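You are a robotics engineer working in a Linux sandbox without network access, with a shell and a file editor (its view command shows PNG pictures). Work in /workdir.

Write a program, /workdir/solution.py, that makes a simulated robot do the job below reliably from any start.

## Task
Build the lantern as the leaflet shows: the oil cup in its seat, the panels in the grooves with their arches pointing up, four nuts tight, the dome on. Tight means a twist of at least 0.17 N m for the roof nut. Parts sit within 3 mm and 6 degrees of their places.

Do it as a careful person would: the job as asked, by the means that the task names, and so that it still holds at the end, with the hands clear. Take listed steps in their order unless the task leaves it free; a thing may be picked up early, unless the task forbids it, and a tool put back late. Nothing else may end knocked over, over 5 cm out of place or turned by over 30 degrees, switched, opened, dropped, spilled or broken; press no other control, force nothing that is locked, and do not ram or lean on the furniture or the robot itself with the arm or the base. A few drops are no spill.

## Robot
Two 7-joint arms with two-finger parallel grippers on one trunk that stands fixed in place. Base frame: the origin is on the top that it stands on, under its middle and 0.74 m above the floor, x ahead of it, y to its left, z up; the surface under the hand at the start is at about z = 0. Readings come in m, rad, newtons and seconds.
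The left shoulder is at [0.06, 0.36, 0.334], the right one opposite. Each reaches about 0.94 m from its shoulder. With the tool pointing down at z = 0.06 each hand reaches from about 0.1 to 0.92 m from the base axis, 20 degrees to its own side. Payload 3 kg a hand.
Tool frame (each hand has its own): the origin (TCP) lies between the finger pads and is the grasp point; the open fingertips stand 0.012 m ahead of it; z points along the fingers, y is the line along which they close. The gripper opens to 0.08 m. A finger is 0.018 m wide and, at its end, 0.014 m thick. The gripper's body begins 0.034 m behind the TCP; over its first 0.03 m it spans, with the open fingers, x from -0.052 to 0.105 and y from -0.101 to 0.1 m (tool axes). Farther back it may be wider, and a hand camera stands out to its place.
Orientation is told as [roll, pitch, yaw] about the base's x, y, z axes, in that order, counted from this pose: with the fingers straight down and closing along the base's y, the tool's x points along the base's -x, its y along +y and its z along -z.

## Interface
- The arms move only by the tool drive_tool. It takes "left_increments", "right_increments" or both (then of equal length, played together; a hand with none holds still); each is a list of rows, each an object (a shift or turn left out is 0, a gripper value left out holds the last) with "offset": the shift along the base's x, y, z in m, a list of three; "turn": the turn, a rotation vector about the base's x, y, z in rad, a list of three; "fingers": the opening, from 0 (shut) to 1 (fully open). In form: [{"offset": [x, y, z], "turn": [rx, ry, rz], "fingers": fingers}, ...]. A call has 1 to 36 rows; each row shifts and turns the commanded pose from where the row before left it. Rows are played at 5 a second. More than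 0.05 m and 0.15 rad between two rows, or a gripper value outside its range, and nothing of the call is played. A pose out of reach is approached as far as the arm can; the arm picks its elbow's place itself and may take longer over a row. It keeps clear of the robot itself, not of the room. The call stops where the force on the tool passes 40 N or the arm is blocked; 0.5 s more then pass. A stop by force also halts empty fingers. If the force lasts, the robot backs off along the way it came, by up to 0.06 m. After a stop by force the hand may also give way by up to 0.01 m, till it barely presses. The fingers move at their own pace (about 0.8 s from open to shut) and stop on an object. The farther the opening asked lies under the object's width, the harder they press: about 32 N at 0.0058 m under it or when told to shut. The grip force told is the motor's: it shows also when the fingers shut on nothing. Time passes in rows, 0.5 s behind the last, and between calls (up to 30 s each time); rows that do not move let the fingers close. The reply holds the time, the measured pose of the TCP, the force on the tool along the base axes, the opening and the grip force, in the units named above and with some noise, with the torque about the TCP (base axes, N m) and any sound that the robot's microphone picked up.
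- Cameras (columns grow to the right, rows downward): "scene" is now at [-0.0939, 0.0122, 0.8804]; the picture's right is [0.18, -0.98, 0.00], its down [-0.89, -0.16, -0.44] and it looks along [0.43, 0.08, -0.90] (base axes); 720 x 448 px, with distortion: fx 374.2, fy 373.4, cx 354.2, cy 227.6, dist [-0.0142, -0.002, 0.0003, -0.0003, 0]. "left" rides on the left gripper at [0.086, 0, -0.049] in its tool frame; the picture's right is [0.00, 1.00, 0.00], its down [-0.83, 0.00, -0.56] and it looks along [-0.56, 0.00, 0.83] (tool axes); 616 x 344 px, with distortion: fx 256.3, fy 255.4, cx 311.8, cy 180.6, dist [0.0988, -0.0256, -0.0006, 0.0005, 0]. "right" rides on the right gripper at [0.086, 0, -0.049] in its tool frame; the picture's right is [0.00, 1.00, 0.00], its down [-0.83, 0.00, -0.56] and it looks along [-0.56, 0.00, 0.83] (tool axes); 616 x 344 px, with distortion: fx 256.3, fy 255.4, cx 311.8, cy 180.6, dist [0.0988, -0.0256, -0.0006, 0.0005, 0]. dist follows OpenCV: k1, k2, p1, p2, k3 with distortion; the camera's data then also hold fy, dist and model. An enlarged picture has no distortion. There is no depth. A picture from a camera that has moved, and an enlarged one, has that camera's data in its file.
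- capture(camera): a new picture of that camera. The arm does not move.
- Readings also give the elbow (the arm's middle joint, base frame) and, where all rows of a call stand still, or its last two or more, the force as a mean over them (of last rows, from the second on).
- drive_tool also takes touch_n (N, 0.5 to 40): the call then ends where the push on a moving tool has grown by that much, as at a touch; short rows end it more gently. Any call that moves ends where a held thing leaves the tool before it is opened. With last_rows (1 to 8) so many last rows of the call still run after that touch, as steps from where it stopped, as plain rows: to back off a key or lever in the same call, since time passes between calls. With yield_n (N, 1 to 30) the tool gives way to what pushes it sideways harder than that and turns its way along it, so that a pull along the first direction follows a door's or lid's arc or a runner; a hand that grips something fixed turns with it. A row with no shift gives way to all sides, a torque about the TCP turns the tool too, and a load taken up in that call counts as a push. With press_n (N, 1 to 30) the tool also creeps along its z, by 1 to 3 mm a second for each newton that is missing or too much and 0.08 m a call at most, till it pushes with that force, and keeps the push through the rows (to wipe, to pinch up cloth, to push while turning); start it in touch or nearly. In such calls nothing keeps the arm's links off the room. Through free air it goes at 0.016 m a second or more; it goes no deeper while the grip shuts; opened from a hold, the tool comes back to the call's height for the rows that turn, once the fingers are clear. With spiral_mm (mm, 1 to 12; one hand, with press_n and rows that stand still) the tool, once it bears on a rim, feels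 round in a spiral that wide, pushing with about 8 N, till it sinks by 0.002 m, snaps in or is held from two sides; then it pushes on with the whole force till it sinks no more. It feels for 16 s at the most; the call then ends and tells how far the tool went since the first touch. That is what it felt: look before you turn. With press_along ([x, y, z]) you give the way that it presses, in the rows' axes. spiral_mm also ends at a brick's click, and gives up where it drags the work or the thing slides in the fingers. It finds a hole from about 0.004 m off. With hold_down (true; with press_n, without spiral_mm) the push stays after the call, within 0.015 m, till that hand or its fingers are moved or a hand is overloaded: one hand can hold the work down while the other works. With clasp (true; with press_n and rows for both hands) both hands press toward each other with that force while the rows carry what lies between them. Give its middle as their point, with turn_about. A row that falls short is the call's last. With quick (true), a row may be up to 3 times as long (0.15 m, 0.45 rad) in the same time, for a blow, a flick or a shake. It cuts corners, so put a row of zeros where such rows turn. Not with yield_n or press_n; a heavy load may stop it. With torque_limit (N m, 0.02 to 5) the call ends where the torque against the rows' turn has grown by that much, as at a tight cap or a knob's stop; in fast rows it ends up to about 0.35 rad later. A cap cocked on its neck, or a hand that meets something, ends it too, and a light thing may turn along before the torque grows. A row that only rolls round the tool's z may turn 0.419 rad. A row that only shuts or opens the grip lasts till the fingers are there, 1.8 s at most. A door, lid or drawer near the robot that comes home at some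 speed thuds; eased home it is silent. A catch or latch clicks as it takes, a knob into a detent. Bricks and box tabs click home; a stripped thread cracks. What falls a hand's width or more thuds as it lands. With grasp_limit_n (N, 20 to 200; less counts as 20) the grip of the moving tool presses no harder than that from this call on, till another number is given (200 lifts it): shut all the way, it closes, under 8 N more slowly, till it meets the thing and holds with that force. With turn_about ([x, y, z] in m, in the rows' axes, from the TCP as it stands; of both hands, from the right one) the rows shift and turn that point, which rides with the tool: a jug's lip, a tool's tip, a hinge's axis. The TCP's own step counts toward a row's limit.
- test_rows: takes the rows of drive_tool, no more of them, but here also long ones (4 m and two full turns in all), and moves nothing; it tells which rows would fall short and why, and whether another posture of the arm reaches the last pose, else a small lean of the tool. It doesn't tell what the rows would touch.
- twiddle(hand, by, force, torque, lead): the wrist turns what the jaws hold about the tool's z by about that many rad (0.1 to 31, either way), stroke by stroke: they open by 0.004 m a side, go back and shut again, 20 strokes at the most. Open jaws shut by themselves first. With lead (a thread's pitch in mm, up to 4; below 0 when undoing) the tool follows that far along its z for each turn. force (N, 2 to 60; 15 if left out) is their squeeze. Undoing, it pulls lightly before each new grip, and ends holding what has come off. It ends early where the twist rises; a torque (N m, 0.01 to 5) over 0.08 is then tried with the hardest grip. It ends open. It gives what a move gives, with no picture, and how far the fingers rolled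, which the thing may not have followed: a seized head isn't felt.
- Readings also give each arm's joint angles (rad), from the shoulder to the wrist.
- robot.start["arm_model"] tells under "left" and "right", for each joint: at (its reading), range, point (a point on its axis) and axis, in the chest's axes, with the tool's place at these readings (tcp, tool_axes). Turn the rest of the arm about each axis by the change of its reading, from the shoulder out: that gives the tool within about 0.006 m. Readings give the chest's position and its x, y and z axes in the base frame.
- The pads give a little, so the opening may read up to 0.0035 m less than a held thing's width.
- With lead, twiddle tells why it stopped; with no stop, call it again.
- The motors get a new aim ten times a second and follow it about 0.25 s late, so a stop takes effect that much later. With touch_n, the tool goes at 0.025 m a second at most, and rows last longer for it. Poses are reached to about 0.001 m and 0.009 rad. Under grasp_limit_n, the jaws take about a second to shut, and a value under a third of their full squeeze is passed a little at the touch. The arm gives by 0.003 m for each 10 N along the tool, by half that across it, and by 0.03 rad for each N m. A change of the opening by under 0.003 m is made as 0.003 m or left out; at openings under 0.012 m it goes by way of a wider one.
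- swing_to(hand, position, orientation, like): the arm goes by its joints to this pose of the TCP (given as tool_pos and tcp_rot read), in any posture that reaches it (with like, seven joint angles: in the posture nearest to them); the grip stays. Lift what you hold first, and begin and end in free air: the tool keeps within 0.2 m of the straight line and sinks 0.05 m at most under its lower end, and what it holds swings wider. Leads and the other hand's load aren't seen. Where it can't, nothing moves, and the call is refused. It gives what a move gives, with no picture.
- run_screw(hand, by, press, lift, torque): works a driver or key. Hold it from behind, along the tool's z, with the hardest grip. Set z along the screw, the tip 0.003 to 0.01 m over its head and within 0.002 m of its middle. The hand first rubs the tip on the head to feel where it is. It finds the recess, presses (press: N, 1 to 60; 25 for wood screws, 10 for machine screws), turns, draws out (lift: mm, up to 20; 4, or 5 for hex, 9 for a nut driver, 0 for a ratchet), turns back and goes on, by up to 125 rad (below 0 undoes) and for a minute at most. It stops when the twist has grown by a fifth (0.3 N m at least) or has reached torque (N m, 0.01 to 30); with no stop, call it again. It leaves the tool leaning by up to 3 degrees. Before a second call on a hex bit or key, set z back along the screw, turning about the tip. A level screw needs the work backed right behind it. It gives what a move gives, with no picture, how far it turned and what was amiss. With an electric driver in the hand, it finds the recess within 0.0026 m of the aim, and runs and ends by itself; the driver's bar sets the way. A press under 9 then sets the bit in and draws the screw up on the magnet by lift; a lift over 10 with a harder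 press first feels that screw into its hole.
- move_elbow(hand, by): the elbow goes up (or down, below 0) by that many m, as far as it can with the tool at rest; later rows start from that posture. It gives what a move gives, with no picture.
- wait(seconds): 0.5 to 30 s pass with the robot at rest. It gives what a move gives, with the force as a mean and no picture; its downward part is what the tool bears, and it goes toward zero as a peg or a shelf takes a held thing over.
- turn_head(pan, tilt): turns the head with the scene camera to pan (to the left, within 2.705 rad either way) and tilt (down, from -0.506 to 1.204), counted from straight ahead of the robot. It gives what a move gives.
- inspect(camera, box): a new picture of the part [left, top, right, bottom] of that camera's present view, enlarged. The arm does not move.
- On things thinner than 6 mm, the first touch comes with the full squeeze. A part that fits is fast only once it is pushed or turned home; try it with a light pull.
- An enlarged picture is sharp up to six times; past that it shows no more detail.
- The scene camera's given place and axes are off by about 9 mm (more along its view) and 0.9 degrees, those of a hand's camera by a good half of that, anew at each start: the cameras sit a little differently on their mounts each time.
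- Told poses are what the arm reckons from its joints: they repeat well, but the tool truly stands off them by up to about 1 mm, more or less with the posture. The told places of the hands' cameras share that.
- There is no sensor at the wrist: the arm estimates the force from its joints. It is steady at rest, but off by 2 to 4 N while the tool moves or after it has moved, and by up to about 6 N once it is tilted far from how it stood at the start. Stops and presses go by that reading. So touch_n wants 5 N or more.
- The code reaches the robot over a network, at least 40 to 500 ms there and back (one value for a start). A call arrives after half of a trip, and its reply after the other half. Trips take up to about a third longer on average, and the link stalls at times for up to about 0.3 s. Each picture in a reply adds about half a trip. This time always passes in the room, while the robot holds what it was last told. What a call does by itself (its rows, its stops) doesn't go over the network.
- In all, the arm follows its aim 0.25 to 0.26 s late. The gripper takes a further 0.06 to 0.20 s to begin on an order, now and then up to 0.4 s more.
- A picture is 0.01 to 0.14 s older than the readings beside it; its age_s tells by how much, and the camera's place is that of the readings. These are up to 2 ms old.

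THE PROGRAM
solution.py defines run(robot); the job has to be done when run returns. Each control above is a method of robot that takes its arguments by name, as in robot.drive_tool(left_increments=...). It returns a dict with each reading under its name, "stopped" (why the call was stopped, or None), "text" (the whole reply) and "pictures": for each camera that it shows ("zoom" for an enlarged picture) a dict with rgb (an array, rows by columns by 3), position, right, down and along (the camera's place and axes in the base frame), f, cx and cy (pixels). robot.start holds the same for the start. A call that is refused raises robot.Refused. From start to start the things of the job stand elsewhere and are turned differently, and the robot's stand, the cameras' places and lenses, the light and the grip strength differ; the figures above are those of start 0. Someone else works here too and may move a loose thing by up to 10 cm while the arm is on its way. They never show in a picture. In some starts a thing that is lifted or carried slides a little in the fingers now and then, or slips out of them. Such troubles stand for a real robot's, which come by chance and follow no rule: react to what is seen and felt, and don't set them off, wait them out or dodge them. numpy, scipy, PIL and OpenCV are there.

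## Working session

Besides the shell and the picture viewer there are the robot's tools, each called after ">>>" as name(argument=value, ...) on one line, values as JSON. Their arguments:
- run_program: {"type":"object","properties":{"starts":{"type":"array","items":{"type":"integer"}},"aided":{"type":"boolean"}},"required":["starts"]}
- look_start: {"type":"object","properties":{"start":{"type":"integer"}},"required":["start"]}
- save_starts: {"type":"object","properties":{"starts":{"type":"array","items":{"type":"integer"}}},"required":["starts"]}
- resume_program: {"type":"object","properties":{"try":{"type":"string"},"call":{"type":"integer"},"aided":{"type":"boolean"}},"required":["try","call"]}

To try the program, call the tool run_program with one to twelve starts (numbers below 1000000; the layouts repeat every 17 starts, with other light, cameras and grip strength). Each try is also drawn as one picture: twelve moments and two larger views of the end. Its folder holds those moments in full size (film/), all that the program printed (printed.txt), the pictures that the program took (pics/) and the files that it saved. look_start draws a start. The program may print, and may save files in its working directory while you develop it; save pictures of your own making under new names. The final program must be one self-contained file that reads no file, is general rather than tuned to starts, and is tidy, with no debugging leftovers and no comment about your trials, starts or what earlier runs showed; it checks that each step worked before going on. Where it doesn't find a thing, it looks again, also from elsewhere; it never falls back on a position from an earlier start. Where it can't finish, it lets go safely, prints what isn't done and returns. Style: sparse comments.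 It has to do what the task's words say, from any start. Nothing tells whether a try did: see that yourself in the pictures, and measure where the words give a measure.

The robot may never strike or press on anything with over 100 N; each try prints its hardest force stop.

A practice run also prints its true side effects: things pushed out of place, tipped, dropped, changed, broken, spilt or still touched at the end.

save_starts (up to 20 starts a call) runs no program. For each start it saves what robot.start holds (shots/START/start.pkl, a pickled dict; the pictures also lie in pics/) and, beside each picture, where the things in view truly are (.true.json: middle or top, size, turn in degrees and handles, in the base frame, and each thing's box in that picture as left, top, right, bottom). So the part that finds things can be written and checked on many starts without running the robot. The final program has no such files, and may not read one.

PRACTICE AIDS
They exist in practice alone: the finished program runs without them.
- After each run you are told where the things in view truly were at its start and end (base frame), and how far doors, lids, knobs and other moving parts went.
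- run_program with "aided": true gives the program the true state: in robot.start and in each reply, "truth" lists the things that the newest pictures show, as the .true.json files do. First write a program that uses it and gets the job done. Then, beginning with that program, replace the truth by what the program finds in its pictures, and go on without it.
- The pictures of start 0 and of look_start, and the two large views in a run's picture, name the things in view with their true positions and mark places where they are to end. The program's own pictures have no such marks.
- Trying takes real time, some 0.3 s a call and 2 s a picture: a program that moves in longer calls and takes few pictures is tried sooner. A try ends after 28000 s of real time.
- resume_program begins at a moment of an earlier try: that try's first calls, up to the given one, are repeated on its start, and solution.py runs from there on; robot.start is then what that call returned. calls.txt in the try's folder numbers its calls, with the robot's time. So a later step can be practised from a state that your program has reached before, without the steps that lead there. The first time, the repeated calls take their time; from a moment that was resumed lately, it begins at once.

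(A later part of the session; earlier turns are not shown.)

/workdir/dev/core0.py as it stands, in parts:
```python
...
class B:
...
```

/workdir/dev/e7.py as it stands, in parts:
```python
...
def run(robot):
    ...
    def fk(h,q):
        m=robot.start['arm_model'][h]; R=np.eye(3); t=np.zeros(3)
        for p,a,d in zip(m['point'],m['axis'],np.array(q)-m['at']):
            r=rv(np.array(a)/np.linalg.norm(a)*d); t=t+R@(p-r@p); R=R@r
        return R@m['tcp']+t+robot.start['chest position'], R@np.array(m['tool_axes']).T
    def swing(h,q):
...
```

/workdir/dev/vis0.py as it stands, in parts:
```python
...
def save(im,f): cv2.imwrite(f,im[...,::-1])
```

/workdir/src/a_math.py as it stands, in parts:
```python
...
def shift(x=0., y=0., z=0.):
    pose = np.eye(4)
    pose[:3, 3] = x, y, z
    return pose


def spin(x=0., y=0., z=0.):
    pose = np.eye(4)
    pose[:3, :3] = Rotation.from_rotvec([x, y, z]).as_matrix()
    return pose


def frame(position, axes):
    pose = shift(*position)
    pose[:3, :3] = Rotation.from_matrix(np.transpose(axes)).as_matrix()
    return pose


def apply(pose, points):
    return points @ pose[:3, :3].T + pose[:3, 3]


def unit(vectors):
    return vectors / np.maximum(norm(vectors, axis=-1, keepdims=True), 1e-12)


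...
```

View /workdir/v/a.png

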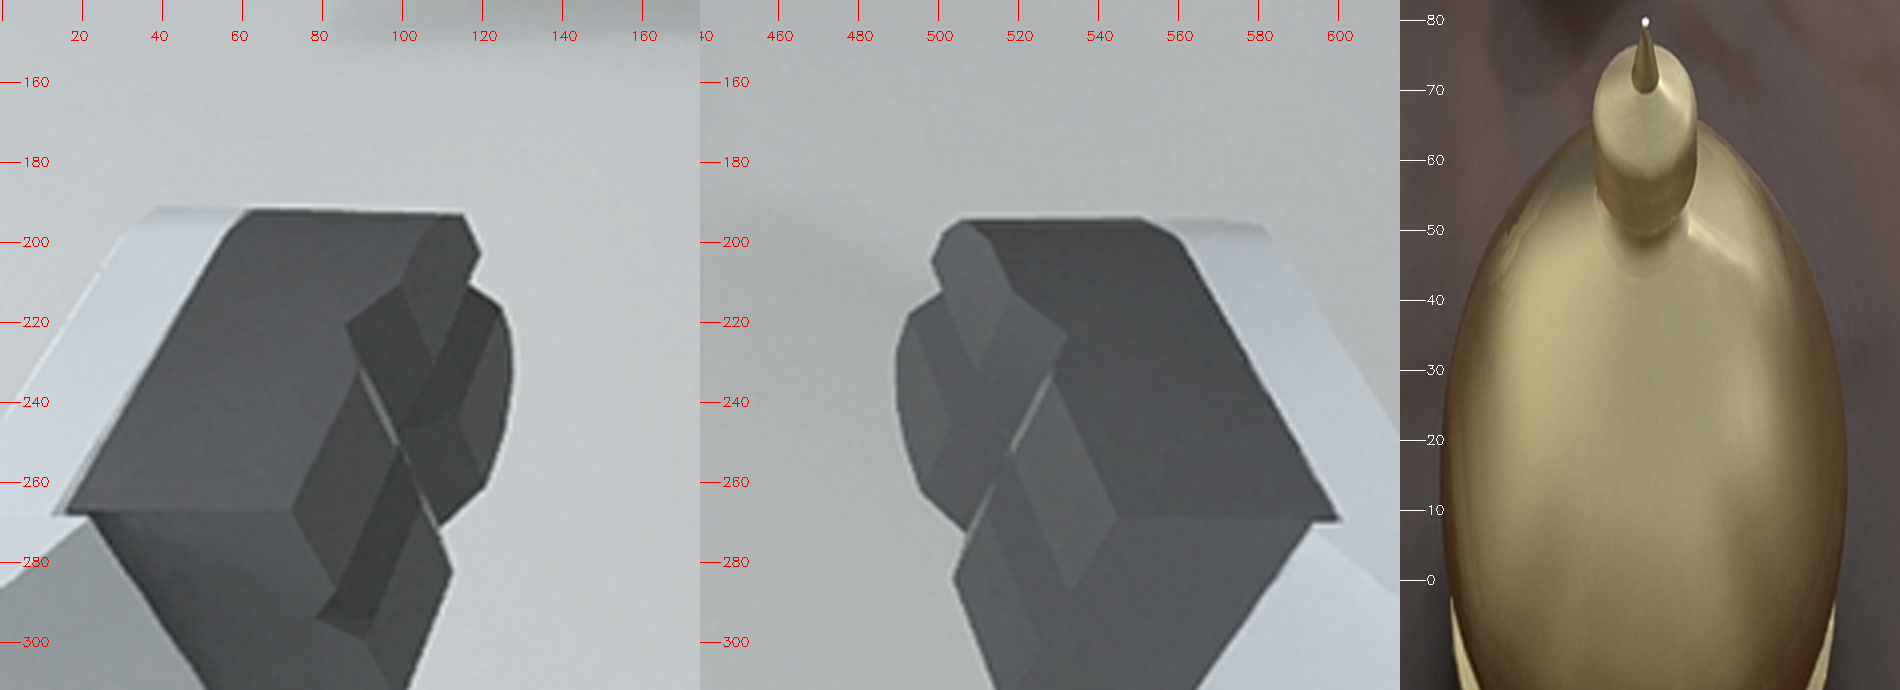

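```bash
cd /workdir; cat > src/b_shapes.py <<'E'


# ---------------------------------------------------------------- shapes (given in mm)

def circle(count=24):
    angle = np.arange(count) * 2 * np.pi / count
    return np.c_[np.cos(angle), np.sin(angle)] * 2 / (1 + np.cos(np.pi / count))


def oblong(x=1., y=1., corner=0.):
    """Outline with these half widths and rounded corners."""
    steps = np.linspace(0, np.pi / 2, 5) if corner else np.zeros(1)
    signs = (1, 1), (-1, 1), (-1, -1), (1, -1)
    return np.array([(sx * (x - corner) + corner * np.cos(a), sy * (y - corner) + corner * np.sin(a))
                     for k, (sx, sy) in enumerate(signs) for a in steps + k * np.pi / 2])


def slab(outline, low, high, place=SAME):
    return outline, [(0, low), (1, low), (1, high), (0, high)], place


def pit(outline, size, top, depth, x, y):
    return outline, [(1.2 * size, top), (size, top), (size, top - depth)], shift(x * MM, y * MM)


class Shape:
    """Edges and convex pieces of lofts: outlines scaled along a profile of (scale, z)."""

    def __init__(self, *lofts, bulk=()):
        edges, self.pieces = [], []
        for outline, profile, place in lofts:
            rings = apply(place, MM * np.array([np.c_[outline * s, [z] * len(outline)] for s, z in profile]))
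            ahead = np.roll(rings, -1, 1)
            faces = unit(np.cross((ahead - rings)[1:] + (ahead - rings)[:-1], np.diff(rings, axis=0)))
            edges.append(np.stack([rings[1:-1], ahead[1:-1], faces[:-1], faces[1:]], 2))
            edges.append(np.stack([rings[:-1], rings[1:], faces, np.roll(faces, 1, 1)], 2))
            self.pieces += [np.vstack(rings[k:k + 2]) for k in range(len(profile) - 1)
                            if profile[k + 1][1] > profile[k][1]]
        self.edges = np.vstack([part.reshape(-1, 4, 3) for part in edges])
        self.sharp = np.sum(self.edges[:, 2] * self.edges[:, 3], 1) < np.cos(33 * DEG)
        self.planes = [np.unique(ConvexHull(piece).equations.round(6), axis=0) for piece in self.pieces]
        self.points = np.vstack(self.pieces)
        # Rounded boxes for collision checks: half widths, corner radius, bottom, top.
        self.bulk = MM * np.array(bulk, float).reshape(-1, 5)


CORNERS = [(-41, -41), (41, -41), (41, 41), (-41, 41)]
GROOVED = np.array([(-7, -7), (7, -7), (7, -1.8), (3.3, -1.8), (3.3, 1.8), (7, 1.8), (7, 7), (1.8, 7),
                    (1.8, 3.3), (-1.8, 3.3), (-1.8, 7), (-7, 7)])
PANE = np.array([(-35, 0), (35, 0), (37, 4), (37, 91), (-37, 91), (-37, 4)])
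SHAPES = {
    'base': Shape(slab(oblong(55, 55, 7), 0, 13),
                  (circle(), [(14.7, 13), (14.7, 18), (12, 18), (12, 13)], SAME),
                  *[pit(oblong(), 4.75, 13, 10, *corner) for corner in CORNERS],
                  bulk=[(55, 55, 7, 0, 13), (15, 15, 15, 0, 18)]),
    'cup': Shape((circle(), [(0, 0), (11, 0), (11, 7), (20, 13), (20, 26), (17.7, 26), (17.7, 15)], SAME),
                 bulk=[(20, 20, 20, 0, 30)]),
    'post': Shape((oblong(), [(0, 0), (2.85, 0), (4.35, 1.5), (4.35, 11)], SAME), slab(GROOVED, 11, 103),
                  (circle(16), [(3, 103), (3, 114), (2, 115), (0, 115)], SAME),
                  bulk=[(7, 7, 0, 0, 103), (3, 3, 3, 0, 115)]),
    'panel': Shape(slab(PANE, -1, 1, spin(x=90 * DEG)), bulk=[(37, 2, 0, 0, 91)]),
    'roof': Shape(slab(oblong(55, 55, 7), 0, 3),
                  (circle(32), [(33, 3), (27, 9), (27, 18), (24, 18), (24, 9)], SAME),
                  *[pit(circle(12), 3.85, 3, 3, *corner) for corner in CORNERS],
                  bulk=[(55, 55, 7, 0, 3), (27, 27, 27, 0, 18)]),
    'nut': Shape((circle(), [(0, 0), (8.6, 0), (8.6, 3), (12.3, 5), (12.3, 17.7), (4.2, 24), (4.7, 27.7),
                             (0.5, 33.5), (0, 33.5)], SAME), bulk=[(12.5, 12.5, 12.5, 0, 33.5)]),
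    'dome': Shape((circle(), [(0, 0), (23, 0), (23, 8), (27, 8), (27, 10), (28.5, 20), (27, 30), (20, 40),
                              (8, 49), (6, 51), (7.5, 55), (7.5, 66), (2, 70), (0.6, 78), (0, 78)], SAME),
                  bulk=[(28.5, 28.5, 28.5, 0, 45), (8, 8, 8, 0, 78)]),
    'post rack': Shape(slab(oblong(100, 25), 0, 17), bulk=[(100, 25, 0, 0, 17)]),
    'panel rack': Shape(slab(oblong(50, 75), 0, 22), bulk=[(50, 75, 0, 0, 22)]),
    'finger': Shape(slab(oblong(9.5, 7.5), -8, 12, shift(y=7 * MM)), slab(oblong(11, 11), -36, -8, shift(y=17 * MM))),
}
RACKED = {'post rack': ('post', [shift(x * MM, 0, 6 * MM) for x in (-78, -26, 26, 78)]),
          'panel rack': ('panel', [shift(0, y * MM, 6 * MM) for y in (-60, -20, 20, 60)])}
LYING_NUT = shift(-12 * MM, 0, 13 * MM) @ spin(y=93 * DEG)


class Thing:
    """A part. Its place is relative to what holds it: a rack, the base, an arm, or nothing."""

    def __init__(self, kind, place=SAME, holder=None):
        self.kind, self.shape, self.load, self.holder = kind, SHAPES[kind], [], None
        self.attach(holder, place)
        if kind in RACKED:
            content, slots = RACKED[kind]
            for slot in slots:
                Thing(content, slot, self)

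    @property
    def pose(self):
        return self.place if self.holder is None else self.holder.pose @ self.place

    def attach(self, holder, place):
        if self.holder is not None:
            self.holder.load.remove(self)
        if holder is not None:
            holder.load.append(self)
        self.holder, self.place = holder, place

    def move(self, pose):
        self.place = pose if self.holder is None else inv(self.holder.pose) @ pose

    def family(self):
        return [self] + [member for thing in self.load for member in thing.family()]


def cloud(things):
    return np.vstack([apply(thing.pose, thing.shape.points) for thing in things])
E
cat > src/c_vision.py <<'E'


# ---------------------------------------------------------------- vision

def blur(image, sigma):
    return cv2.GaussianBlur(image, (0, 0), sigma)


def grow(mask, pixels):
    size = 2 * int(abs(pixels)) + 1
    disc = cv2.getStructuringElement(cv2.MORPH_ELLIPSE, (size, size))
    return (cv2.dilate if pixels > 0 else cv2.erode)(mask.astype(np.uint8), disc) > 0


class View:
    """An enlarged (and so undistorted) picture with the pose of its camera."""

    def __init__(self, picture, mount=SAME):
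        self.pose = frame(picture['position'], [picture[axis] for axis in ('right', 'down', 'along')]) @ mount
        self.focal = picture['f']
        self.centre = np.array([picture['cx'], picture['cy']]) - 0.5
        self.size = np.array(picture['rgb'].shape[1::-1])
        self.rgb = picture['rgb'].astype(np.float32)
        self.image = np.sqrt(blur(self.rgb, 0.8) + 8)
        self.fingers, self.wood, self.grains = [], np.zeros(2), {}

    def project(self, points):
        local = (points - self.pose[:3, 3]) @ self.pose[:3, :3]
        return local[..., :2] / np.maximum(local[..., 2:], 0.01) * self.focal + self.centre

    def ground(self, pixels, z=0.):
        rays = np.insert((pixels - self.centre) / self.focal, 2, 1, -1) @ self.pose[:3, :3].T
        return self.pose[:3, 3] + rays * (z - self.pose[2, 3]) / np.minimum(rays[..., 2:], -1e-3)

    def shows(self, pixels, border=4):
        return np.all((pixels > border) & (pixels < self.size - 1 - border), -1)

    def scale(self, point):
        """Pixels to the metre at that point."""
        return self.focal / max((point - self.pose[:3, 3]) @ self.pose[:3, 2], 0.01)

    def outline(self, things, scale=1.):
        """Mask of what the things cover."""
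        mask = np.zeros(np.ceil(self.size[::-1] * scale).astype(int), np.uint8)
        for thing in things:
            pose = thing.pose
            for piece in thing.shape.pieces:
                pixels = (np.clip(self.project(apply(pose, piece)), -5000, 5000) + 0.5) * scale - 0.5
                cv2.fillConvexPoly(mask, cv2.convexHull((8 * pixels).astype(np.int32)), 1, shift=3)
        return mask > 0

    def tints(self):
        level = np.log(blur(self.rgb, 1.) + 10)
        return level[..., :2] - level[..., 1:]

    def masks(self):
        """Where the picture shows brass or pale wood, and where the dark table."""
        red, yellow = np.moveaxis(self.tints() - self.wood, 2, 0)
        brass = yellow - 0.8 * red > 0.13
        brass &= yellow > 0
        glint = self.rgb.min(2) > 200
        brass |= glint & grow(brass, 6)
        return brass, ~brass & (red > -0.13)

    def grain(self, sigma):
        """Direction of the picture's edges as cosine and sine of twice the angle."""
        if not self.grains:
            dx, dy = (cv2.Sobel(self.image, -1, *order, scale=1 / 8) for order in ((1, 0), (0, 1)))
            xx, yy, xy = (dx * dx).mean(2), (dy * dy).mean(2), (dx * dy).mean(2)
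            self.grains[0] = np.dstack([xx - yy, 2 * xy]) / (xx + yy + 0.04)[..., None]
        if sigma not in self.grains:
            self.grains[sigma] = blur(self.grains[0], sigma)
        return self.grains[sigma]

    def hidden(self, points, things):
        eye, hidden = self.pose[:3, 3], np.zeros(len(points), bool)
        for thing in things + self.fingers:
            back = inv(thing.pose)
            start, rays = apply(back, eye), (points - eye) @ back[:3, :3].T
            for planes in thing.shape.planes:
                slope = rays @ planes[:, :3].T
                cut = -(planes[:, :3] @ start + planes[:, 3] + 0.15 * MM) / np.where(slope == 0, 1e-12, slope)
                hidden |= np.where(slope < 0, cut, 0).max(1) < np.where(slope >= 0, cut, 1).min(1)
        return hidden

    def contour(self, things, others=(), count=500):
        """Points on the visible edges of the things, and the edges' directions."""
        ends = []
        for thing in things:
            pose, edges = thing.pose, thing.shape.edges
            sight = apply(inv(pose), self.pose[:3, 3]) - edges[:, 0]
            front = np.einsum('ekd,ed->ek', edges[:, 2:], sight) > 0
            ends.append(apply(pose, edges[np.where(thing.shape.sharp, front.any(1), front.sum(1) == 1), :2]))
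        points, ways = self.dots(np.vstack(ends), 4 * count)
        seen = np.flatnonzero(~self.hidden(points, list(things) + list(others)))
        seen = seen[::len(seen) // count + 1]
        return points[seen], ways[seen]

    def dots(self, ends, count):
        reach = np.cumsum(norm(np.diff(self.project(ends), axis=1)[:, 0], axis=1).clip(1e-6, 2000))
        index, part = np.divmod(np.interp(np.arange(1, reach[-1], 2.5), np.r_[0, reach], np.arange(len(ends) + 1)), 1)
        start, end = ends[index.astype(int)].swapaxes(0, 1)
        points = start + part[:, None] * (end - start)
        keep = np.flatnonzero(self.shows(self.project(points)))
        keep = keep[::len(keep) // count + 1]
        return points[keep], unit(end - start)[keep]

    def motion(self, points, ways, axes, spread):
        """Pixels, edge normals and how the pixels move with each of the six freedoms."""
        pixels, local = self.project(points), apply(inv(axes), points)
        moves = [np.tile(axis, (len(points), 1)) for axis in np.eye(3)] + [np.cross(axis, local) for axis in np.eye(3)]
        rates = [(self.project(points + 1e-5 * move @ axes[:3, :3].T) - pixels) * 1e5 for move in moves]
        normals = unit(self.project(points + 1e-5 * ways) - pixels) @ [[0, -1], [1, 0]]
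        return pixels, normals, np.stack(rates, 2) * spread

    def search(self, pixels, normals, rates):
        """The move within the spread that lays most of the contour on edges of its direction."""
        pixels, normals, rates = (part[::len(pixels) // 200 + 1] for part in (pixels, normals, rates))
        twice = np.c_[normals[:, 0] ** 2 - normals[:, 1] ** 2, 2 * normals.prod(1)].astype(np.float32)
        span = np.sqrt(np.mean(np.einsum('nd,ndk->nk', normals, rates) ** 2, 0)) + 1e-9
        moves = np.vstack([np.zeros(6), RANDOM.uniform(-1, 1, (2500, 6))])
        for sigma in (6, 3, 1.5, 1):
            if sigma > 1 and sigma > span.max() / 4:
                continue
            for _ in range(2):
                spots = (pixels + (moves @ rates.reshape(-1, 6).T).reshape(len(moves), -1, 2)).astype(np.float32)
                score = np.einsum('mnd,nd->m', cv2.remap(self.grain(sigma), spots, None, cv2.INTER_LINEAR), twice)
                best = moves[np.argsort(-score * (1 - 0.02 * np.sum(moves ** 2, 1)))[:40]]
                jitter = RANDOM.normal(size=(800, 6)) * np.minimum(0.7 * sigma / span, 0.3)
                moves = np.vstack([best, np.clip(np.tile(best, (20, 1)) + jitter, -1, 1)])
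        return moves[0]

    def snap(self, pixels, normals, window):
        """Distance along each normal to the picture's edge, and that edge's weight."""
        steps = np.arange(-window - 1, window + 1.1, 0.5)
        line = pixels[:, None] + steps[:, None] * normals[:, None]
        side = (normals @ [[0, 1], [-1, 0]])[:, None]
        values = sum(cv2.remap(self.image, (line + k * side).astype(np.float32), None, cv2.INTER_LINEAR,
                               borderMode=cv2.BORDER_REPLICATE) for k in (-1.5, 0, 1.5)) / 3
        slope = np.sqrt(np.mean((values[:, 2:] - values[:, :-2]) ** 2, 2))
        before, here, after = slope[:, :-2], slope[:, 1:-1], slope[:, 2:]
        peaks = here * ((here >= before) & (here >= after))
        at = np.arange(len(pixels)), np.argmax(peaks * np.exp(-(steps[2:-2] / window) ** 2), 1)
        fine = (before - after)[at] / np.minimum((before + after - 2 * here)[at], -1e-6)
        return steps[2:-2][at[1]] + 0.25 * np.clip(fine, -1, 1), peaks[at] ** 2 / (peaks[at] ** 2 + 0.02)

    def align(self, points, ways, axes, spread, search=True):
        """The move that lays a contour on the picture, and the share of it that finds an edge.

        The spread bounds the shifts along and the turns about the given axes.
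        """
        if len(points) < 30:
            return SAME, 0.
        state = self.search(*self.motion(points, ways, axes, spread)) if search else np.zeros(6)
        grain = max(1., 0.15 * MM * self.scale(points.mean(0)))
        for window in (3, 3, 2, 2, 2, 0):
            move = axes @ shift(*(state * spread)[:3]) @ spin(*(state * spread)[3:]) @ inv(axes)
            if window:
                pixels, normals, rates = self.motion(apply(move, points), ways @ move[:3, :3].T, axes, spread)
                error, weight = self.snap(pixels, normals, window * grain)
                weight = weight * self.shows(pixels) * np.exp(-(error / (0.7 * window * grain)) ** 2)
                rows = np.einsum('nd,ndk->nk', normals, rates)
                prior = 20 * grain ** 2
                state = state + np.linalg.solve(rows.T * weight @ rows + prior * np.eye(6),
                                                rows.T @ (weight * error) - prior * state)
        return move, float(weight.mean())

    def fit(self, thing, axes, spread, others=(), whole=True):
        """Moves the thing to where the picture shows it; tells how well it fits there."""
        things = thing.family() if whole else [thing]
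        others = [other for other in others if other not in things]
        for search in (True, False):
            move, support = self.align(*self.contour(things, others), axes, np.array(spread), search)
            thing.move(move @ thing.pose)
            axes = move @ axes
        return support
E
cat > dev/lib.py <<'E'
import glob,pickle,sys,time
for f in sorted(glob.glob('/workdir/src/*.py')): exec(compile(open(f).read(),f,'exec'))
np.set_printoptions(precision=2,suppress=True,linewidth=170)
def paint(v,P,k=2,col=(255,0,0),im=None,gamma=.75):
    if im is None: im=cv2.resize((255*(v.rgb/255)**gamma).astype(np.uint8),None,fx=k,fy=k,interpolation=cv2.INTER_CUBIC)
    for u in v.project(P):
        if np.all(np.abs(u)<5000): cv2.circle(im,tuple(((u+.5)*k*16-8).astype(int)),12,col,-1,cv2.LINE_AA,4)
    return im
def sheet(ims,cols,f='/workdir/v/a.png'):
    h=max(i.shape[0] for i in ims); w=max(i.shape[1] for i in ims)
    ims=[np.pad(i,((0,h-i.shape[0]),(0,w-i.shape[1]),(0,0))) for i in ims]; ims+=[ims[0]*0]*(-len(ims)%cols)
    cv2.imwrite(f,np.vstack([np.hstack(ims[i:i+cols]) for i in range(0,len(ims),cols)])[...,::-1])
def six(M): return np.r_[M[:3,3],Rotation.from_matrix(M[:3,:3]).as_rotvec()]
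def M6(x): return shift(*x[:3])@spin(*x[3:])
def tool_of(pic): 
    T=np.eye(4); T[:3,3],T[:3,:3]=pic['pose']; return T
E
cat > dev/f1.py <<'E'
exec(open('/workdir/dev/lib.py').read())
from scipy.optimize import least_squares
fx=np.load('dev/fix2.npy')
pic=pickle.load(open('runs/010_start2/views.pkl','rb'))['right_open']; v=View(pic,M6(fx[6:12])); T=tool_of(pic); C=inv(T)@v.pose
def back(u,ax,val):
    d=C[:3,:3]@np.r_[(np.array(u)-v.centre)/v.focal,1]; return C[:3,3]+d*(val*MM-C[ax,3])/d[ax]
segs=[((66,192.2),(112,193),0,7),((53,204),(21,259),0,9),((26,273),(49,309),2,-6),((126,221),(127.6,237),1,-40),((126.5,242),(121.5,259),1,-40),((111.5,285),(101,311),1,-40),((62,321),(94,321),0,-9)]
S=np.array([[back(a,ax,val),back(b,ax,val)] for a,b,ax,val in segs])*[1,-1,1]; print(S.reshape(-1,6)*1000)
def both(S): return np.vstack([S,S*[1,-1,1]])
ims=[];fixes=[]
for st in(2,23,35,48):
    V=pickle.load(open(f'runs/010_start{st}/views.pkl','rb'))
    for h in('left','right'):
        pic=V[h+'_open']; v=View(pic); T=tool_of(pic); t=time.time()
        P,W=v.dots(apply(T,both(S)),500)
        ax=T@shift(0,0,0)@inv(T)@frame(T[:3,3],v.pose[:3,:3].T)
        mv,sup=v.align(P,W,ax,np.array([.009,.009,.014,.015,.02,.02]))
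        mount=inv(v.pose)@inv(mv)@v.pose; print(st,h,round(sup,2),six(mount)*1000,round(time.time()-t,2),pic['opening'])
        im=paint(View(pic,mount),P[::2],2); ims.append(np.hstack([im[280:,:330],im[280:,-330:]]))
sheet(ims,3)
E
python3 dev/f1.py
```

```text
[[ 7.   50.14 12.32  7.   40.73 12.16]
 [ 9.   50.03  8.08  9.   50.09 -2.94]
 [10.2  47.13 -6.   -2.15 47.55 -6.  ]
 [-2.22 40.   11.93 -5.85 40.   10.46]
 [-6.24 40.    9.53 -6.91 40.    6.09]
 [-6.82 40.    0.65 -6.52 40.   -4.37]
 [-9.   47.86 -5.07 -9.   41.73 -5.07]]
2 left 0.53 [-0.35 -4.65  8.15 -1.14 -4.82 -8.45] 0.1 0.08
2 right 0.64 [ 0.99  1.35  6.35 -4.56  1.98 -4.21] 0.07 0.08
23 left 0.68 [ 1.75  4.41 -6.   -3.86 -3.24 -1.95] 0.08 0.08
23 right 0.55 [ -1.77  -4.08 -11.85  -1.27   3.38   9.14] 0.09 0.08
35 left 0.7 [ 0.83 -5.89  4.25 -3.89  1.28  5.58] 0.09 0.08
35 right 0.72 [-4.   -2.28  3.43 -3.66 -4.39 -3.96] 0.08 0.08
48 left 0.53 [ -5.08  -6.76 -11.58  -0.61  -2.25 -10.28] 0.08 0.0801
48 right 0.69 [ 1.74 -1.72  2.86 -3.54  1.4   3.21] 0.08 0.0801
```

View /workdir/v/a.png

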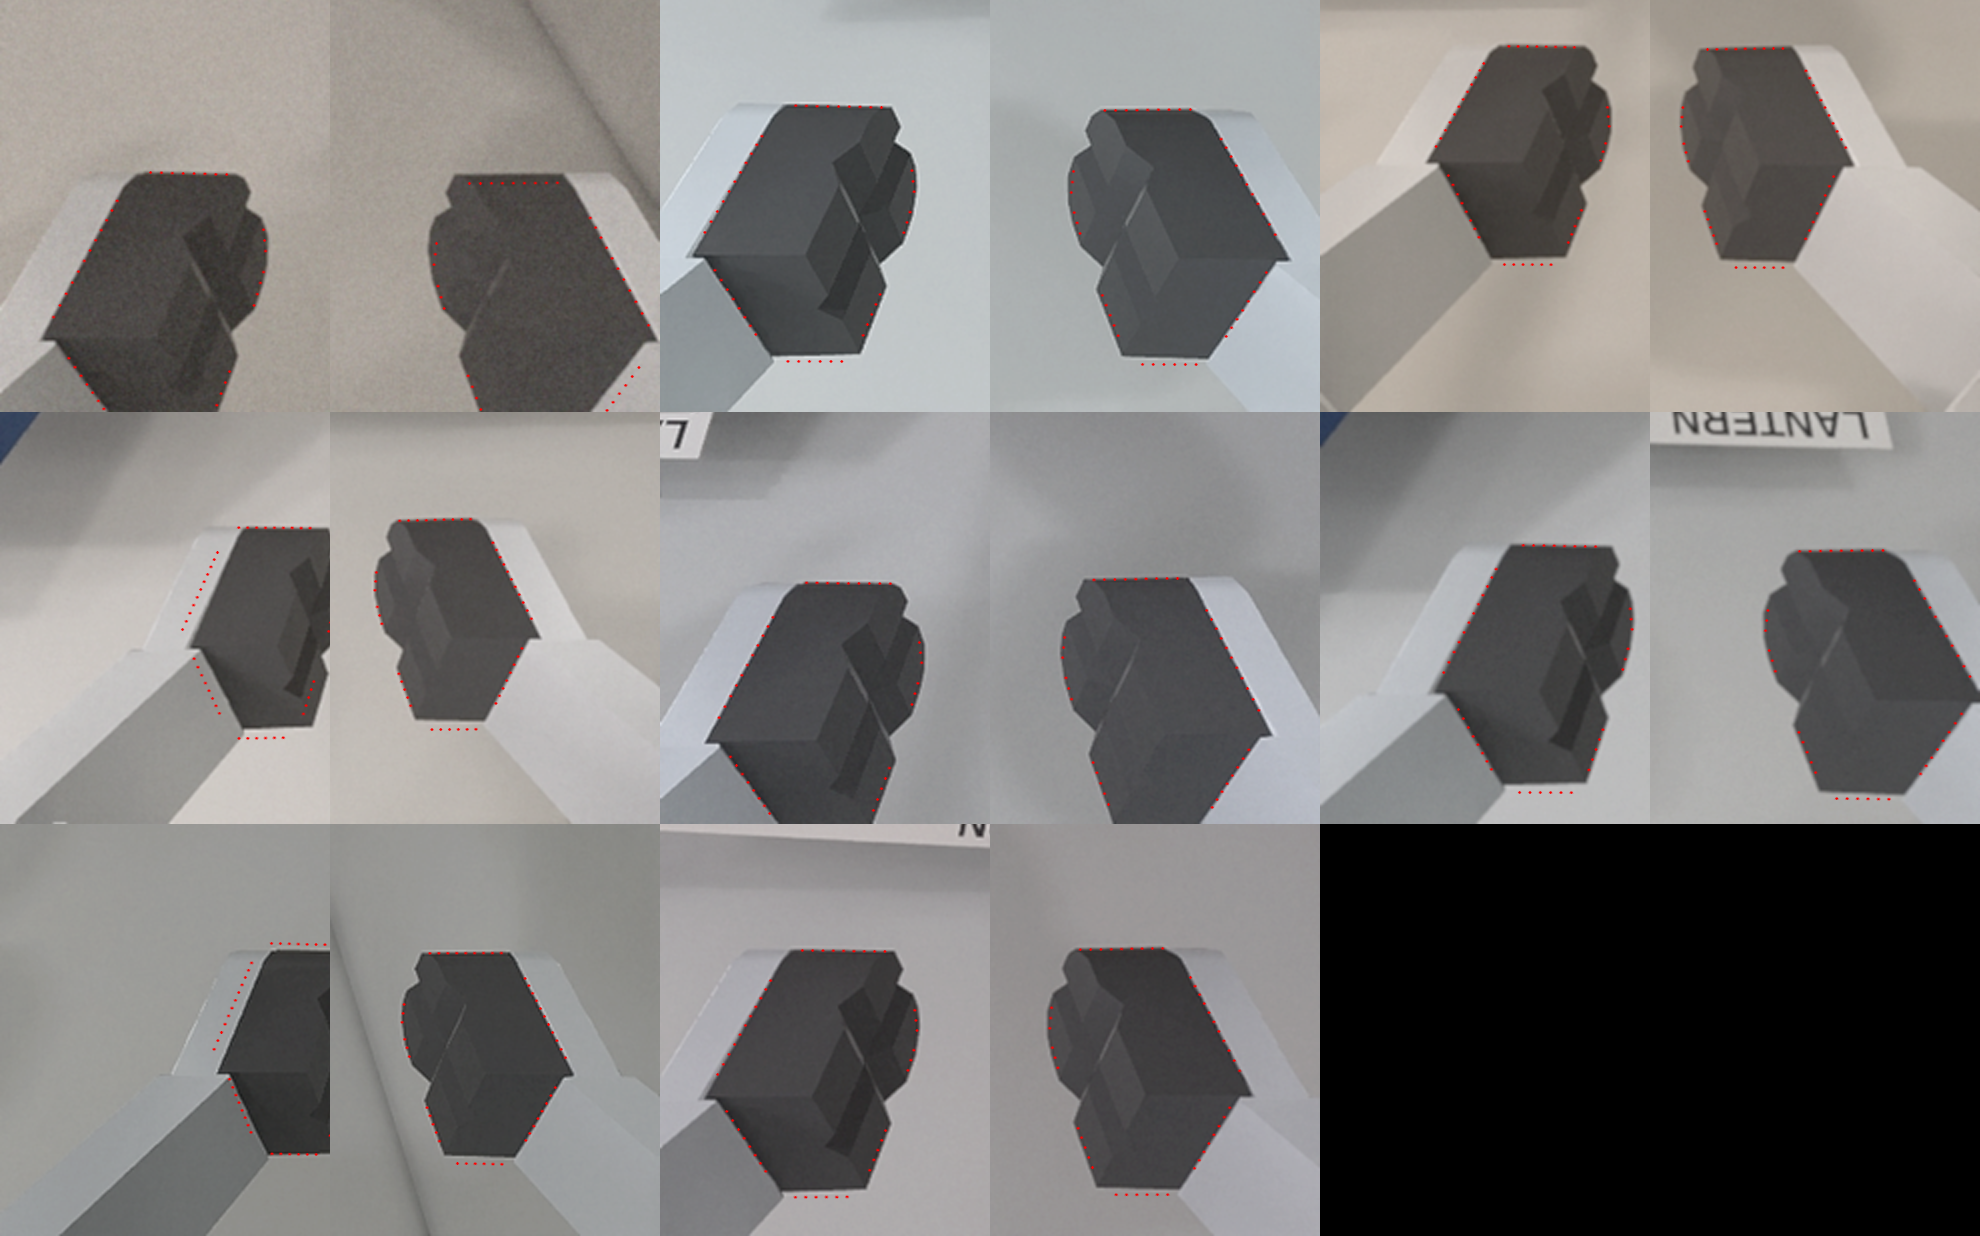

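```bash
cd /workdir; cat >> dev/lib.py <<'E'
KIND={'lantern base':'base','oil cup':'cup','lantern roof':'roof','lantern dome':'dome','roof nut':'nut','grooved post':'post','pierced panel':'panel','post rack':'post rack','panel rack':'panel rack'}
def true_things(truth):
    out=[]; by={}
    for t in truth: by.setdefault(t['name'],[]).append(t)
    for n,L in by.items():
        k=KIND.get(n)
        if k in('post','panel'):
            if len(L)==4: out.append(Thing(k+' rack',shift(*np.mean([t['centre'] for t in L],0)[:2])@spin(z=L[0]['yaw']*DEG)))
        elif k and 'rack' not in k:
            for t in L:
                T=shift(*t['centre'][:2])@spin(z=t['yaw']*DEG)
                out.append(Thing(k,T@shift(-.0167,0,.0132)@spin(y=93*DEG) if k=='nut' else T))
    return out
def all_truth(V):
    out=[]
    for pic in V.values():
        for t in pic['truth']:
            if not any(u['name']==t['name'] and norm(np.subtract(u['centre'],t['centre']))<.01 for u in out): out.append(t)
    return out
E
cat > dev/f2.py <<'E'
exec(open('/workdir/dev/lib.py').read())
from scipy.optimize import least_squares
S=MM*np.array([[7,49.6,12.2,7,41.2,12.2],[9,50,8,9,50,-3],[9,47.2,-6,-2,47.5,-6],[-2.2,40,11.9,-5.8,40,10.5],[-6.2,40,9.5,-6.9,40,6.1],[-6.8,40,.6,-6.5,40,-4.4],[-9,47.5,-4.3,-9,42,-4.3]]).reshape(-1,2,3); S0=S.copy()
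def both(S): return np.vstack([S,S*[1,-1,1]])
def dots(S,n=14):
    t=(np.arange(n)[:,None]+.5)/n; B=both(S); return (B[:,None,0]+t*(B[:,1]-B[:,0])[:,None]).reshape(-1,3),np.repeat(unit(B[:,1]-B[:,0]),n,0)
cams=[]
for st in(2,23,35,48):
    V=pickle.load(open(f'runs/010_start{st}/views.pkl','rb')); tr=all_truth(V)
    for h in('left','right'):
        pic=V[h+'_open']; T=tool_of(pic); mount=SAME
        for it in range(3):
            v=View(pic,mount); P,W=v.dots(apply(T,both(S)),500)
            mv,sup=v.align(P,W,frame(T[:3,3],v.pose[:3,:3].T),np.array([.01,.01,.018,.01,.01,.02])/(1+it))
            mount=mount@inv(v.pose)@inv(mv)@v.pose
        obs=[]
        for k,z in V.items():
            if h in k and 'open' not in k and k[0]=='z':
                v=View(z,mount)
                for th in true_things(tr):
                    if th.kind in('base','roof','cup') and v.shows(v.project(cloud([th]))).all():
                        c=th.pose[:3,3].copy()+[0,0,.01]; s=v.fit(th,th.pose,[.012,.012,0,0,0,.03*(th.kind!='cup')])
                        obs.append((View(z).pose,v,c,v.project(th.pose[:3,3]+[0,0,.01]))); print(st,h,th.kind,round(s,2),(th.pose[:3,3]-c)[:2]*1000)
        cams.append(dict(pic=pic,T=T,x=six(mount),obs=obs,name=(st,h),v=View(pic),p0=View(pic).pose))
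fx=np.load('dev/fix2.npy')
for it in range(5):
    P,W=dots(S)
    for c in cams:
        v=c['v']; v.pose=c['p0']@M6(c['x']); px,n,_=v.motion(apply(c['T'],P),W@c['T'][:3,:3].T,SAME,np.ones(6)); e,w=v.snap(px,n,4 if it<2 else 2); c['e']=(px+n*e[:,None],n,np.sqrt(w*v.shows(px)))
    def res(x):
        S=x[48:].reshape(-1,2,3); P,_=dots(S); r=[(x[48:]-S0.ravel())/.002]
        for i,c in enumerate(cams):
            M=M6(x[6*i:6*i+6]); v=c['v']; v.pose=c['p0']@M; u,n,w=c['e']
            r.append(np.sum((v.project(apply(c['T'],P))-u)*n,1)*w/.4)
            for p0,z,cc,u in c['obs']: z.pose=p0@M; r.append((z.project(cc)-u)/z.scale(cc)/.0008)
            r.append(x[6*i:6*i+6]/.007)
            if i<2: r.append((x[6*i:6*i+6]-fx[6*i:6*i+6])/np.r_[[.0004]*3,[.002]*3])
        return np.concatenate(r)
    o=least_squares(res,np.r_[np.concatenate([c['x'] for c in cams]),S.ravel()],loss='soft_l1',x_scale=.001,max_nfev=15); S=o.x[48:].reshape(-1,2,3)
    for i,c in enumerate(cams): c['x']=o.x[6*i:6*i+6]
    print(o.cost)
print(S.reshape(-1,6)*1000); np.save('dev/pads.npy',S)
for c in cams:
    pic=c['pic'];T=c['T'];mount=SAME
    for it in range(3):
        v=View(pic,mount); P,W=v.dots(apply(T,both(S)),500)
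        mv,sup=v.align(P,W,frame(T[:3,3],v.pose[:3,:3].T),np.array([.01,.01,.018,.03,.03,.03])/(1+it)); mount=mount@inv(v.pose)@inv(mv)@v.pose
    print(c['name'],c['x']*1000,round(sup,2),(six(mount)-c['x'])*1000,[np.round((z.project(cc)-u)/z.scale(cc)*1000,1) for p0,z,cc,u in c['obs']])
E
python3 dev/f2.py
```

```text
2 right roof 0.73 [ 5.42 -1.64]
23 left base 0.8 [-0.41  1.84]
23 right cup 0.75 [-4.61 -0.42]
35 left base 0.8 [ 2.34 -1.  ]
35 left cup 0.77 [ 1.64 -1.58]
35 left roof 0.65 [ 2.17 -1.32]
35 left cup 0.77 [ 1.63 -1.48]
48 left roof 0.77 [3.57 3.06]
48 right cup 0.76 [-1.16 -2.16]
48 right cup 0.76 [-1.15 -2.15]
48 right base 0.8 [ 4.3  -3.06]
172.20733781568305
185.15642086850573
189.93417504607788
177.8634126363115
180.70116624073776
[[ 7.76 49.54 11.64  7.49 41.15 11.69]
 [ 9.79 49.06  8.02  9.67 49.2  -3.02]
 [ 9.22 47.59 -5.52 -1.8  47.68 -5.45]
 [-2.48 39.99 12.78 -6.31 39.93 11.74]
 [-7.5  39.89  9.58 -8.07 39.97  6.23]
 [-7.7  39.84  0.57 -7.72 39.9  -4.44]
 [-7.6  47.52 -5.09 -7.51 42.03 -5.  ]]
(2, 'left') [ 0.04 -3.65  8.3   2.35 -2.41  0.81] 0.98 [-0.2  -0.25  0.12 -3.04  1.53 -0.94] []
(2, 'right') [ 0.07  1.79  6.86 -2.83  9.43 -7.64] 0.98 [ 0.2   0.21 -0.07  2.35 -1.58  0.87] [array([ 0.6, -0.2])]
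(23, 'left') [ 1.91  4.94 -5.27 -2.09 -4.8  -1.04] 0.98 [-0.12 -0.1   0.   -0.82  0.91 -0.51] [array([-0.1, -0.1])]
(23, 'right') [ -1.99  -4.88 -12.35  -7.7   -0.66  10.58] 0.98 [ 0.13  0.42 -0.2   4.12 -0.94  0.53] [array([1.1, 0.2])]
(35, 'left') [ 0.73 -4.94  4.66  2.21  2.01  6.18] 0.98 [-0.05 -0.23  0.13 -2.81  0.31 -0.45] [array([-0.1,  0. ]), array([0.6, 0. ]), array([-0.2, -0.5]), array([0.5, 0. ])]
(35, 'right') [ -2.8   -1.79   4.05  -2.93 -13.81  -1.  ] 0.97 [-0.08  0.05 -0.04  0.73  0.56 -0.25] []
(48, 'left') [ -4.68  -6.96 -11.96   2.    -5.66   1.09] 0.98 [-0.16 -0.34  0.19 -3.49  1.08 -0.76] [array([ 0., -0.])]
(48, 'right') [ 1.28 -1.11  3.42 -0.95  4.77  1.39] 0.98 [ 0.46  0.16 -0.05  1.76 -3.56  1.82] [array([ 0.4, -0.2]), array([ 0.4, -0.2]), array([1.9, 1.7])]
```

```bash
cd /workdir; python3 - <<'E'
import numpy as np
S=np.load('dev/pads.npy')*1000
rows=['(%s)'%', '.join('%g'%round(x,1) for x in s.ravel()) for s in S]
s=open('src/b_shapes.py').read()
txt="# Edges of a pad of the open hand in the tool frame; they tell how the camera sits on its mount.\nPAD_EDGES = MM * np.array([\n    "+', '.join(rows[:2])+',\n    '+', '.join(rows[2:4])+',\n    '+', '.join(rows[4:6])+',\n    '+rows[6]+"]).reshape(-1, 2, 3)\n"
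s=s.replace("\n\nclass Thing:",txt+"\n\nclass Thing:")
s=s.replace("""    'finger': Shape(""","""    'leaflet': Shape(slab(np.array([(0, 0), (193, 0), (96.5, 265)]), 0, 420, spin(x=90 * DEG))),
    'finger': Shape(""")
s=s.replace("LYING_NUT = shift(-12 * MM, 0, 13 * MM) @ spin(y=93 * DEG)\n","""LYING_NUT = shift(-12 * MM, 0, 13 * MM) @ spin(y=93 * DEG)
# How each part may rest on the table, and the turn after which it looks the same (0 if round).
RESTS = {'base': [(SAME, 90)], 'roof': [(SAME, 90)], 'post rack': [(SAME, 180)], 'panel rack': [(SAME, 180)],
         'cup': [(SAME, 0)], 'dome': [(SAME, 0)], 'nut': [(LYING_NUT, 360), (SAME, 0)]}
""")
open('src/b_shapes.py','w').write(s)
s=open('src/c_vision.py').read()
s=s.replace('''    def outline(self, things, scale=1.):
        """Mask of what the things cover."""
        mask = np.zeros(np.ceil(self.size[::-1] * scale).astype(int), np.uint8)
''','''    def outline(self, things, scale=1., pad=0):
        """Mask of what the things cover."""
        mask = np.zeros(np.round(self.size[::-1] * scale).astype(int) + 2 * pad, np.uint8)
''').replace("+ 0.5) * scale - 0.5\n","+ 0.5) * scale - 0.5 + pad\n")
s+='''
    def evidence(self, known):
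        """1 where the picture shows a part that is not a known one, -1 where the table, else 0."""
        brass, table = self.masks()
        margin = 2 + 0.003 * self.scale(self.ground(self.size / 2))
        return (brass & ~grow(self.outline(known), margin)) - table.astype(np.float32) * ~self.outline(self.fingers)

    def blobs(self, known):
        """Bounds, middle and size in square metres of the unexplained things on the table."""
        evidence = self.evidence(known)
        count, labels, stats, middles = cv2.connectedComponentsWithStats(grow(evidence > 0, 1).astype(np.uint8))
        for label in 1 + np.argsort(-stats[1:, 4]):
            area = stats[label, 4] / self.scale(self.ground(middles[label], 0.015)) ** 2
            around = grow(labels == label, 6) & ~grow(labels == label, 2) if area > 2e-4 else None
            if around is not None and np.mean(evidence[around] < 0) > 0.35:
                yield np.array([stats[label, :2], stats[label, :2] + stats[label, 2:4]]), middles[label], area

    def match(self, thing, middle, evidence, scale, pad):
        """Slides a thing over the table to where its outline covers the most of a blob."""
        centre = cloud(thing.family()).mean(0)
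        for _ in range(2):
            step = self.ground(middle, centre[2]) - centre
            thing.move(shift(*step) @ thing.pose)
            centre = centre + step
            mask = self.outline(thing.family(), scale, pad)
            left, top, width, height = cv2.boundingRect(grow(mask, 3).astype(np.uint8))
            if not mask.any():
                return -np.inf
            stencil = (1.5 * mask - 0.5 * grow(mask, 3))[top:top + height, left:left + width]
            score = cv2.matchTemplate(evidence, stencil.astype(np.float32), cv2.TM_CCORR)
            rows, columns = np.indices(score.shape)
            score[np.hypot(rows - top, columns - left) > 40] = -np.inf
            _, best, _, (column, row) = cv2.minMaxLoc(score)
            middle = middle + np.array([column - left, row - top]) / scale
        thing.move(shift(*(self.ground(middle, centre[2]) - centre)) @ thing.pose)
        return best

    def identify(self, middle, area, wanted, known):
        """Which of the wanted things a blob shows best, and its pose; None if it shows none."""
        evidence, pad = self.evidence(known), 40
        scale = min(1., 550 / self.scale(self.ground(middle, 0.015)))
        small = np.pad(cv2.resize(evidence, None, fx=scale, fy=scale, interpolation=cv2.INTER_AREA), pad)
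        found = []
        for thing in {thing.kind: thing for thing in wanted}.values():
            before = thing.pose
            for rest, period in RESTS[thing.kind]:
                tried = []
                for yaw in np.arange(0, period or 1, 15):
                    thing.move(spin(z=yaw * DEG) @ rest)
                    tried.append((self.match(thing, middle, small, scale, pad), thing.pose))
                for _, pose in sorted(tried, key=lambda pair: -pair[0])[:2]:
                    thing.move(pose)
                    if evidence[self.outline(thing.family())].sum() > 0.4 * self.outline(thing.family()).sum():
                        axes = shift(*cloud([thing]).mean(0))
                        support = self.fit(thing, axes, [0.008, 0.008, 0, 0, 0, 0.25 * bool(period)], known)
                        mask = self.outline(thing.family())
                        around = evidence[grow(mask, 5 / scale) & ~grow(mask, 2 / scale)]
                        merit = support * evidence[mask].mean() * np.mean(around <= 0)
                        found.append((merit * np.sqrt(mask.sum()) * (merit > 0.33), thing, thing.pose, merit, support))
            thing.move(before)
        self.found = found
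        best = max(found, key=lambda entry: entry[0], default=(0,))
        return best[1:3] if best[0] > 0 else None
'''
open('src/c_vision.py','w').write(s)
E
cat >> dev/lib.py <<'E'
def finger_mount(pic):
    T=tool_of(pic); mount=SAME
    for it in range(3):
        v=View(pic,mount); P,W=v.dots(apply(T,np.vstack([PAD_EDGES,PAD_EDGES*[1,-1,1]])),500)
        mv,sup=v.align(P,W,frame(T[:3,3],v.pose[:3,:3].T),np.array([.01,.01,.018,.03,.03,.03])/(1+it)); mount=mount@inv(v.pose)@inv(mv)@v.pose
    return mount
def wood_of(v):
    g=np.stack(np.meshgrid(np.arange(.2,.5,.005),np.arange(-.4,.45,.005),0),-1).reshape(-1,3); u=v.project(g); u=u[v.shows(u)].astype(int)
    return np.median(v.tints()[u[:,1],u[:,0]],0)
E
cat > dev/d1.py <<'E'
exec(open('/workdir/dev/lib.py').read())
ims=[]
for st in(2,23,35,48):
    V=pickle.load(open(f'runs/010_start{st}/views.pkl','rb')); tr=true_things(all_truth(V))
    for h in('left','right'):
        mount=finger_mount(V[h+'_open']); wood=wood_of(View(V[h+'0'],mount))
        for k,pic in V.items():
            if h not in k or 'open' in k: continue
            v=View(pic,mount); v.wood=wood
            if k[0]!='z':
                e=v.evidence([]); im=(255*(v.rgb/255)**.7).astype(np.uint8); im[e>0]=(255,255,0); im[e<0]//=2; im[e<0,2]=120
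                for b,m,a in v.blobs([]): cv2.rectangle(im,tuple(b[0]),tuple(b[1]),(255,0,0))
                if k[-1]!='2': ims.append(cv2.resize(im,None,fx=.75,fy=.75,interpolation=cv2.INTER_AREA))
                continue
            B=list(v.blobs([]))
            if not B: print(st,k,'no blob'); continue
            b,m,a=min(B,key=lambda b:norm(b[1]-v.size/2)); t=time.time()
            r=v.identify(m,a,[Thing(x) for x in RESTS],[])
            s=' '.join('%s %.2f/%.2f/%d'%(f[1].kind,f[3],f[4],f[0]) for f in sorted(v.found,key=lambda f:-f[0])[:5:2])
            if r:
                c=[x for x in tr if x.kind==r[0].kind]; d=min((np.r_[(r[1]-x.pose)[:2,3]*1000,gap(x.pose,r[1])[1][2]/DEG] for x in c),key=lambda d:norm(d[:2]),default=np.zeros(3))
                print(st,k,r[0].kind,d.round(1),'%.1fs'%(time.time()-t),'|',s)
            else: print(st,k,None,v.ground(m),s)
sheet(ims,4)
E
python3 dev/d1.py
```

```text
2 z0_left base [  0.8  -0.3 179.9] 0.9s | base 0.77/0.79/200 roof 0.30/0.31/0 post rack 0.04/0.13/0
2 z1_left cup [  0.2  -0.4 139. ] 0.6s | cup 0.46/0.67/37 dome 0.21/0.37/0 nut 0.22/0.26/0
2 z2_left base [   0.3   -2.  -179.3] 0.7s | base 0.48/0.52/56 base 0.18/0.24/0 post rack 0.30/0.49/0
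2 z3_left panel rack [  2.1  -1.2 179.7] 0.9s | panel rack 0.67/0.68/116 roof 0.36/0.50/51 base 0.31/0.44/0
2 z4_right dome [   0.4   -1.  -115. ] 0.6s | dome 0.61/0.64/98 nut 0.04/0.22/0 nut 0.03/0.20/0
2 z5_right nut [-0.1 -2.1 -0.7] 0.3s | nut 0.72/0.78/36 nut 0.40/0.49/19
2 z6_right nut [-0.2 -1.7 -0.5] 0.4s | nut 0.76/0.83/39 nut 0.36/0.47/17
2 z7_right None [ 0.26 -0.44  0.  ] post rack 0.06/0.21/0 dome 0.05/0.44/0 nut 0.04/0.28/0
2 z8_right nut [ 1.  -1.5  0.8] 0.4s | nut 0.56/0.60/51 cup 0.06/0.23/0
2 z9_right roof [  1.5  -1.1 -90.1] 0.5s | roof 0.57/0.73/111 nut 0.38/0.46/17 base 0.29/0.44/0
23 z0_left base [  0.4   0.5 -90. ] 0.7s | base 0.78/0.81/160 roof 0.35/0.36/70 post rack 0.03/0.12/0
23 z1_left roof [ 0.3  0.1 89.5] 0.6s | roof 0.54/0.71/130 base 0.23/0.34/0 cup 0.09/0.17/0
23 z2_left panel rack [   1.4   -0.7 -179.8] 0.6s | panel rack 0.61/0.66/109 base 0.37/0.53/58 roof 0.30/0.41/0
23 z3_left base [-117.5  203.   -83.6] 0.7s | base 0.53/0.55/99 roof 0.43/0.44/79 post rack 0.14/0.26/0
23 z4_left nut [-0.2  0.6  0.8] 0.3s | nut 0.75/0.78/41 nut 0.35/0.40/18
23 z5_left nut [-0.1  0.5 -0.3] 0.3s | nut 0.73/0.75/34 nut 0.39/0.50/18
23 z6_left None [0.3  0.09 0.  ] post rack 0.02/0.05/0 dome 0.12/0.17/0 nut 0.02/0.09/0
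23 z7_left dome [-0.3  0.3 93. ] 0.3s | dome 0.53/0.56/49 cup 0.13/0.28/0 nut 0.08/0.22/0
23 z8_left nut [-0.1 -0.  -0.1] 0.3s | nut 0.69/0.74/34 nut 0.39/0.46/18
23 z9_right cup [ -2.4  -1.7 -87. ] 0.3s | cup 0.62/0.75/48 nut 0.16/0.34/0
35 z0_left base [ 2.7  0.2 90.4] 0.8s | base 0.78/0.81/144 roof 0.34/0.35/60 post rack 0.03/0.14/0
35 z1_left cup [  2.3  -0.6 -31. ] 0.4s | cup 0.68/0.77/53 nut 0.19/0.40/0
35 z2_left roof [ 3.  -0.1 90.3] 0.5s | roof 0.53/0.68/121 base 0.29/0.43/0 cup 0.14/0.25/0
35 z3_left panel rack [  3.4   1.1 179.8] 0.6s | panel rack 0.75/0.77/133 roof 0.34/0.48/52 base 0.27/0.41/0
35 z4_left dome [  2.8  -0.5 172. ] 0.4s | dome 0.59/0.61/57 nut 0.03/0.25/0 nut 0.06/0.27/0
35 z5_left nut [2.4 0.3 0.6] 0.3s | nut 0.62/0.64/52 nut 0.30/0.35/0
35 z6_left nut [2.6 0.2 1.5] 0.3s | nut 0.56/0.58/60 nut 0.25/0.28/0
35 z7_left base [-257.2   85.    72.7] 0.7s | base 0.34/0.43/64 roof 0.26/0.32/0 post rack 0.04/0.24/0
35 z8_left nut [-0.9 -5.4 -0.2] 0.3s | nut 0.74/0.79/35 nut 0.41/0.48/18
35 z9_right nut [ 0.2 -1.2 -0.7] 0.4s | nut 0.66/0.71/34 nut 0.38/0.45/18
48 z0_left roof [  2.9   0.  179.5] 0.6s | roof 0.59/0.74/140 base 0.24/0.35/0 post rack 0.04/0.16/0
48 z1_left panel rack [  3.4   0.  179.5] 0.7s | panel rack 0.67/0.68/123 roof 0.34/0.53/47 base 0.23/0.37/0
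48 z2_left None [0.15 0.1  0.  ] post rack 0.21/0.41/0 cup 0.12/0.28/0 nut 0.11/0.31/0
48 z3_right cup [-0.3 -1.8 -2. ] 0.3s | cup 0.66/0.76/48 nut 0.16/0.35/0
48 z4_right dome [ -0.6  -1.8 -13. ] 0.3s | dome 0.56/0.60/51 nut 0.10/0.27/0 nut 0.14/0.34/0
48 z5_right nut [ 0.3 -3.6 -0.5] 0.3s | nut 0.69/0.75/30 nut 0.41/0.48/17
48 z6_right nut [-0.1 -1.6 -0.2] 0.3s | nut 0.72/0.77/38 nut 0.36/0.42/18
48 z7_right nut [ 1.1 -1.3 -1. ] 0.5s | nut 0.71/0.77/39 nut 0.35/0.42/18
48 z8_right nut [-1.3 -0.8 -0.9] 0.5s | nut 0.69/0.74/38 nut 0.39/0.46/20
48 z9_right base [   3.8   -2.2 -180. ] 1.1s | base 0.78/0.81/158 roof 0.35/0.35/68 post rack 0.02/0.09/0
```

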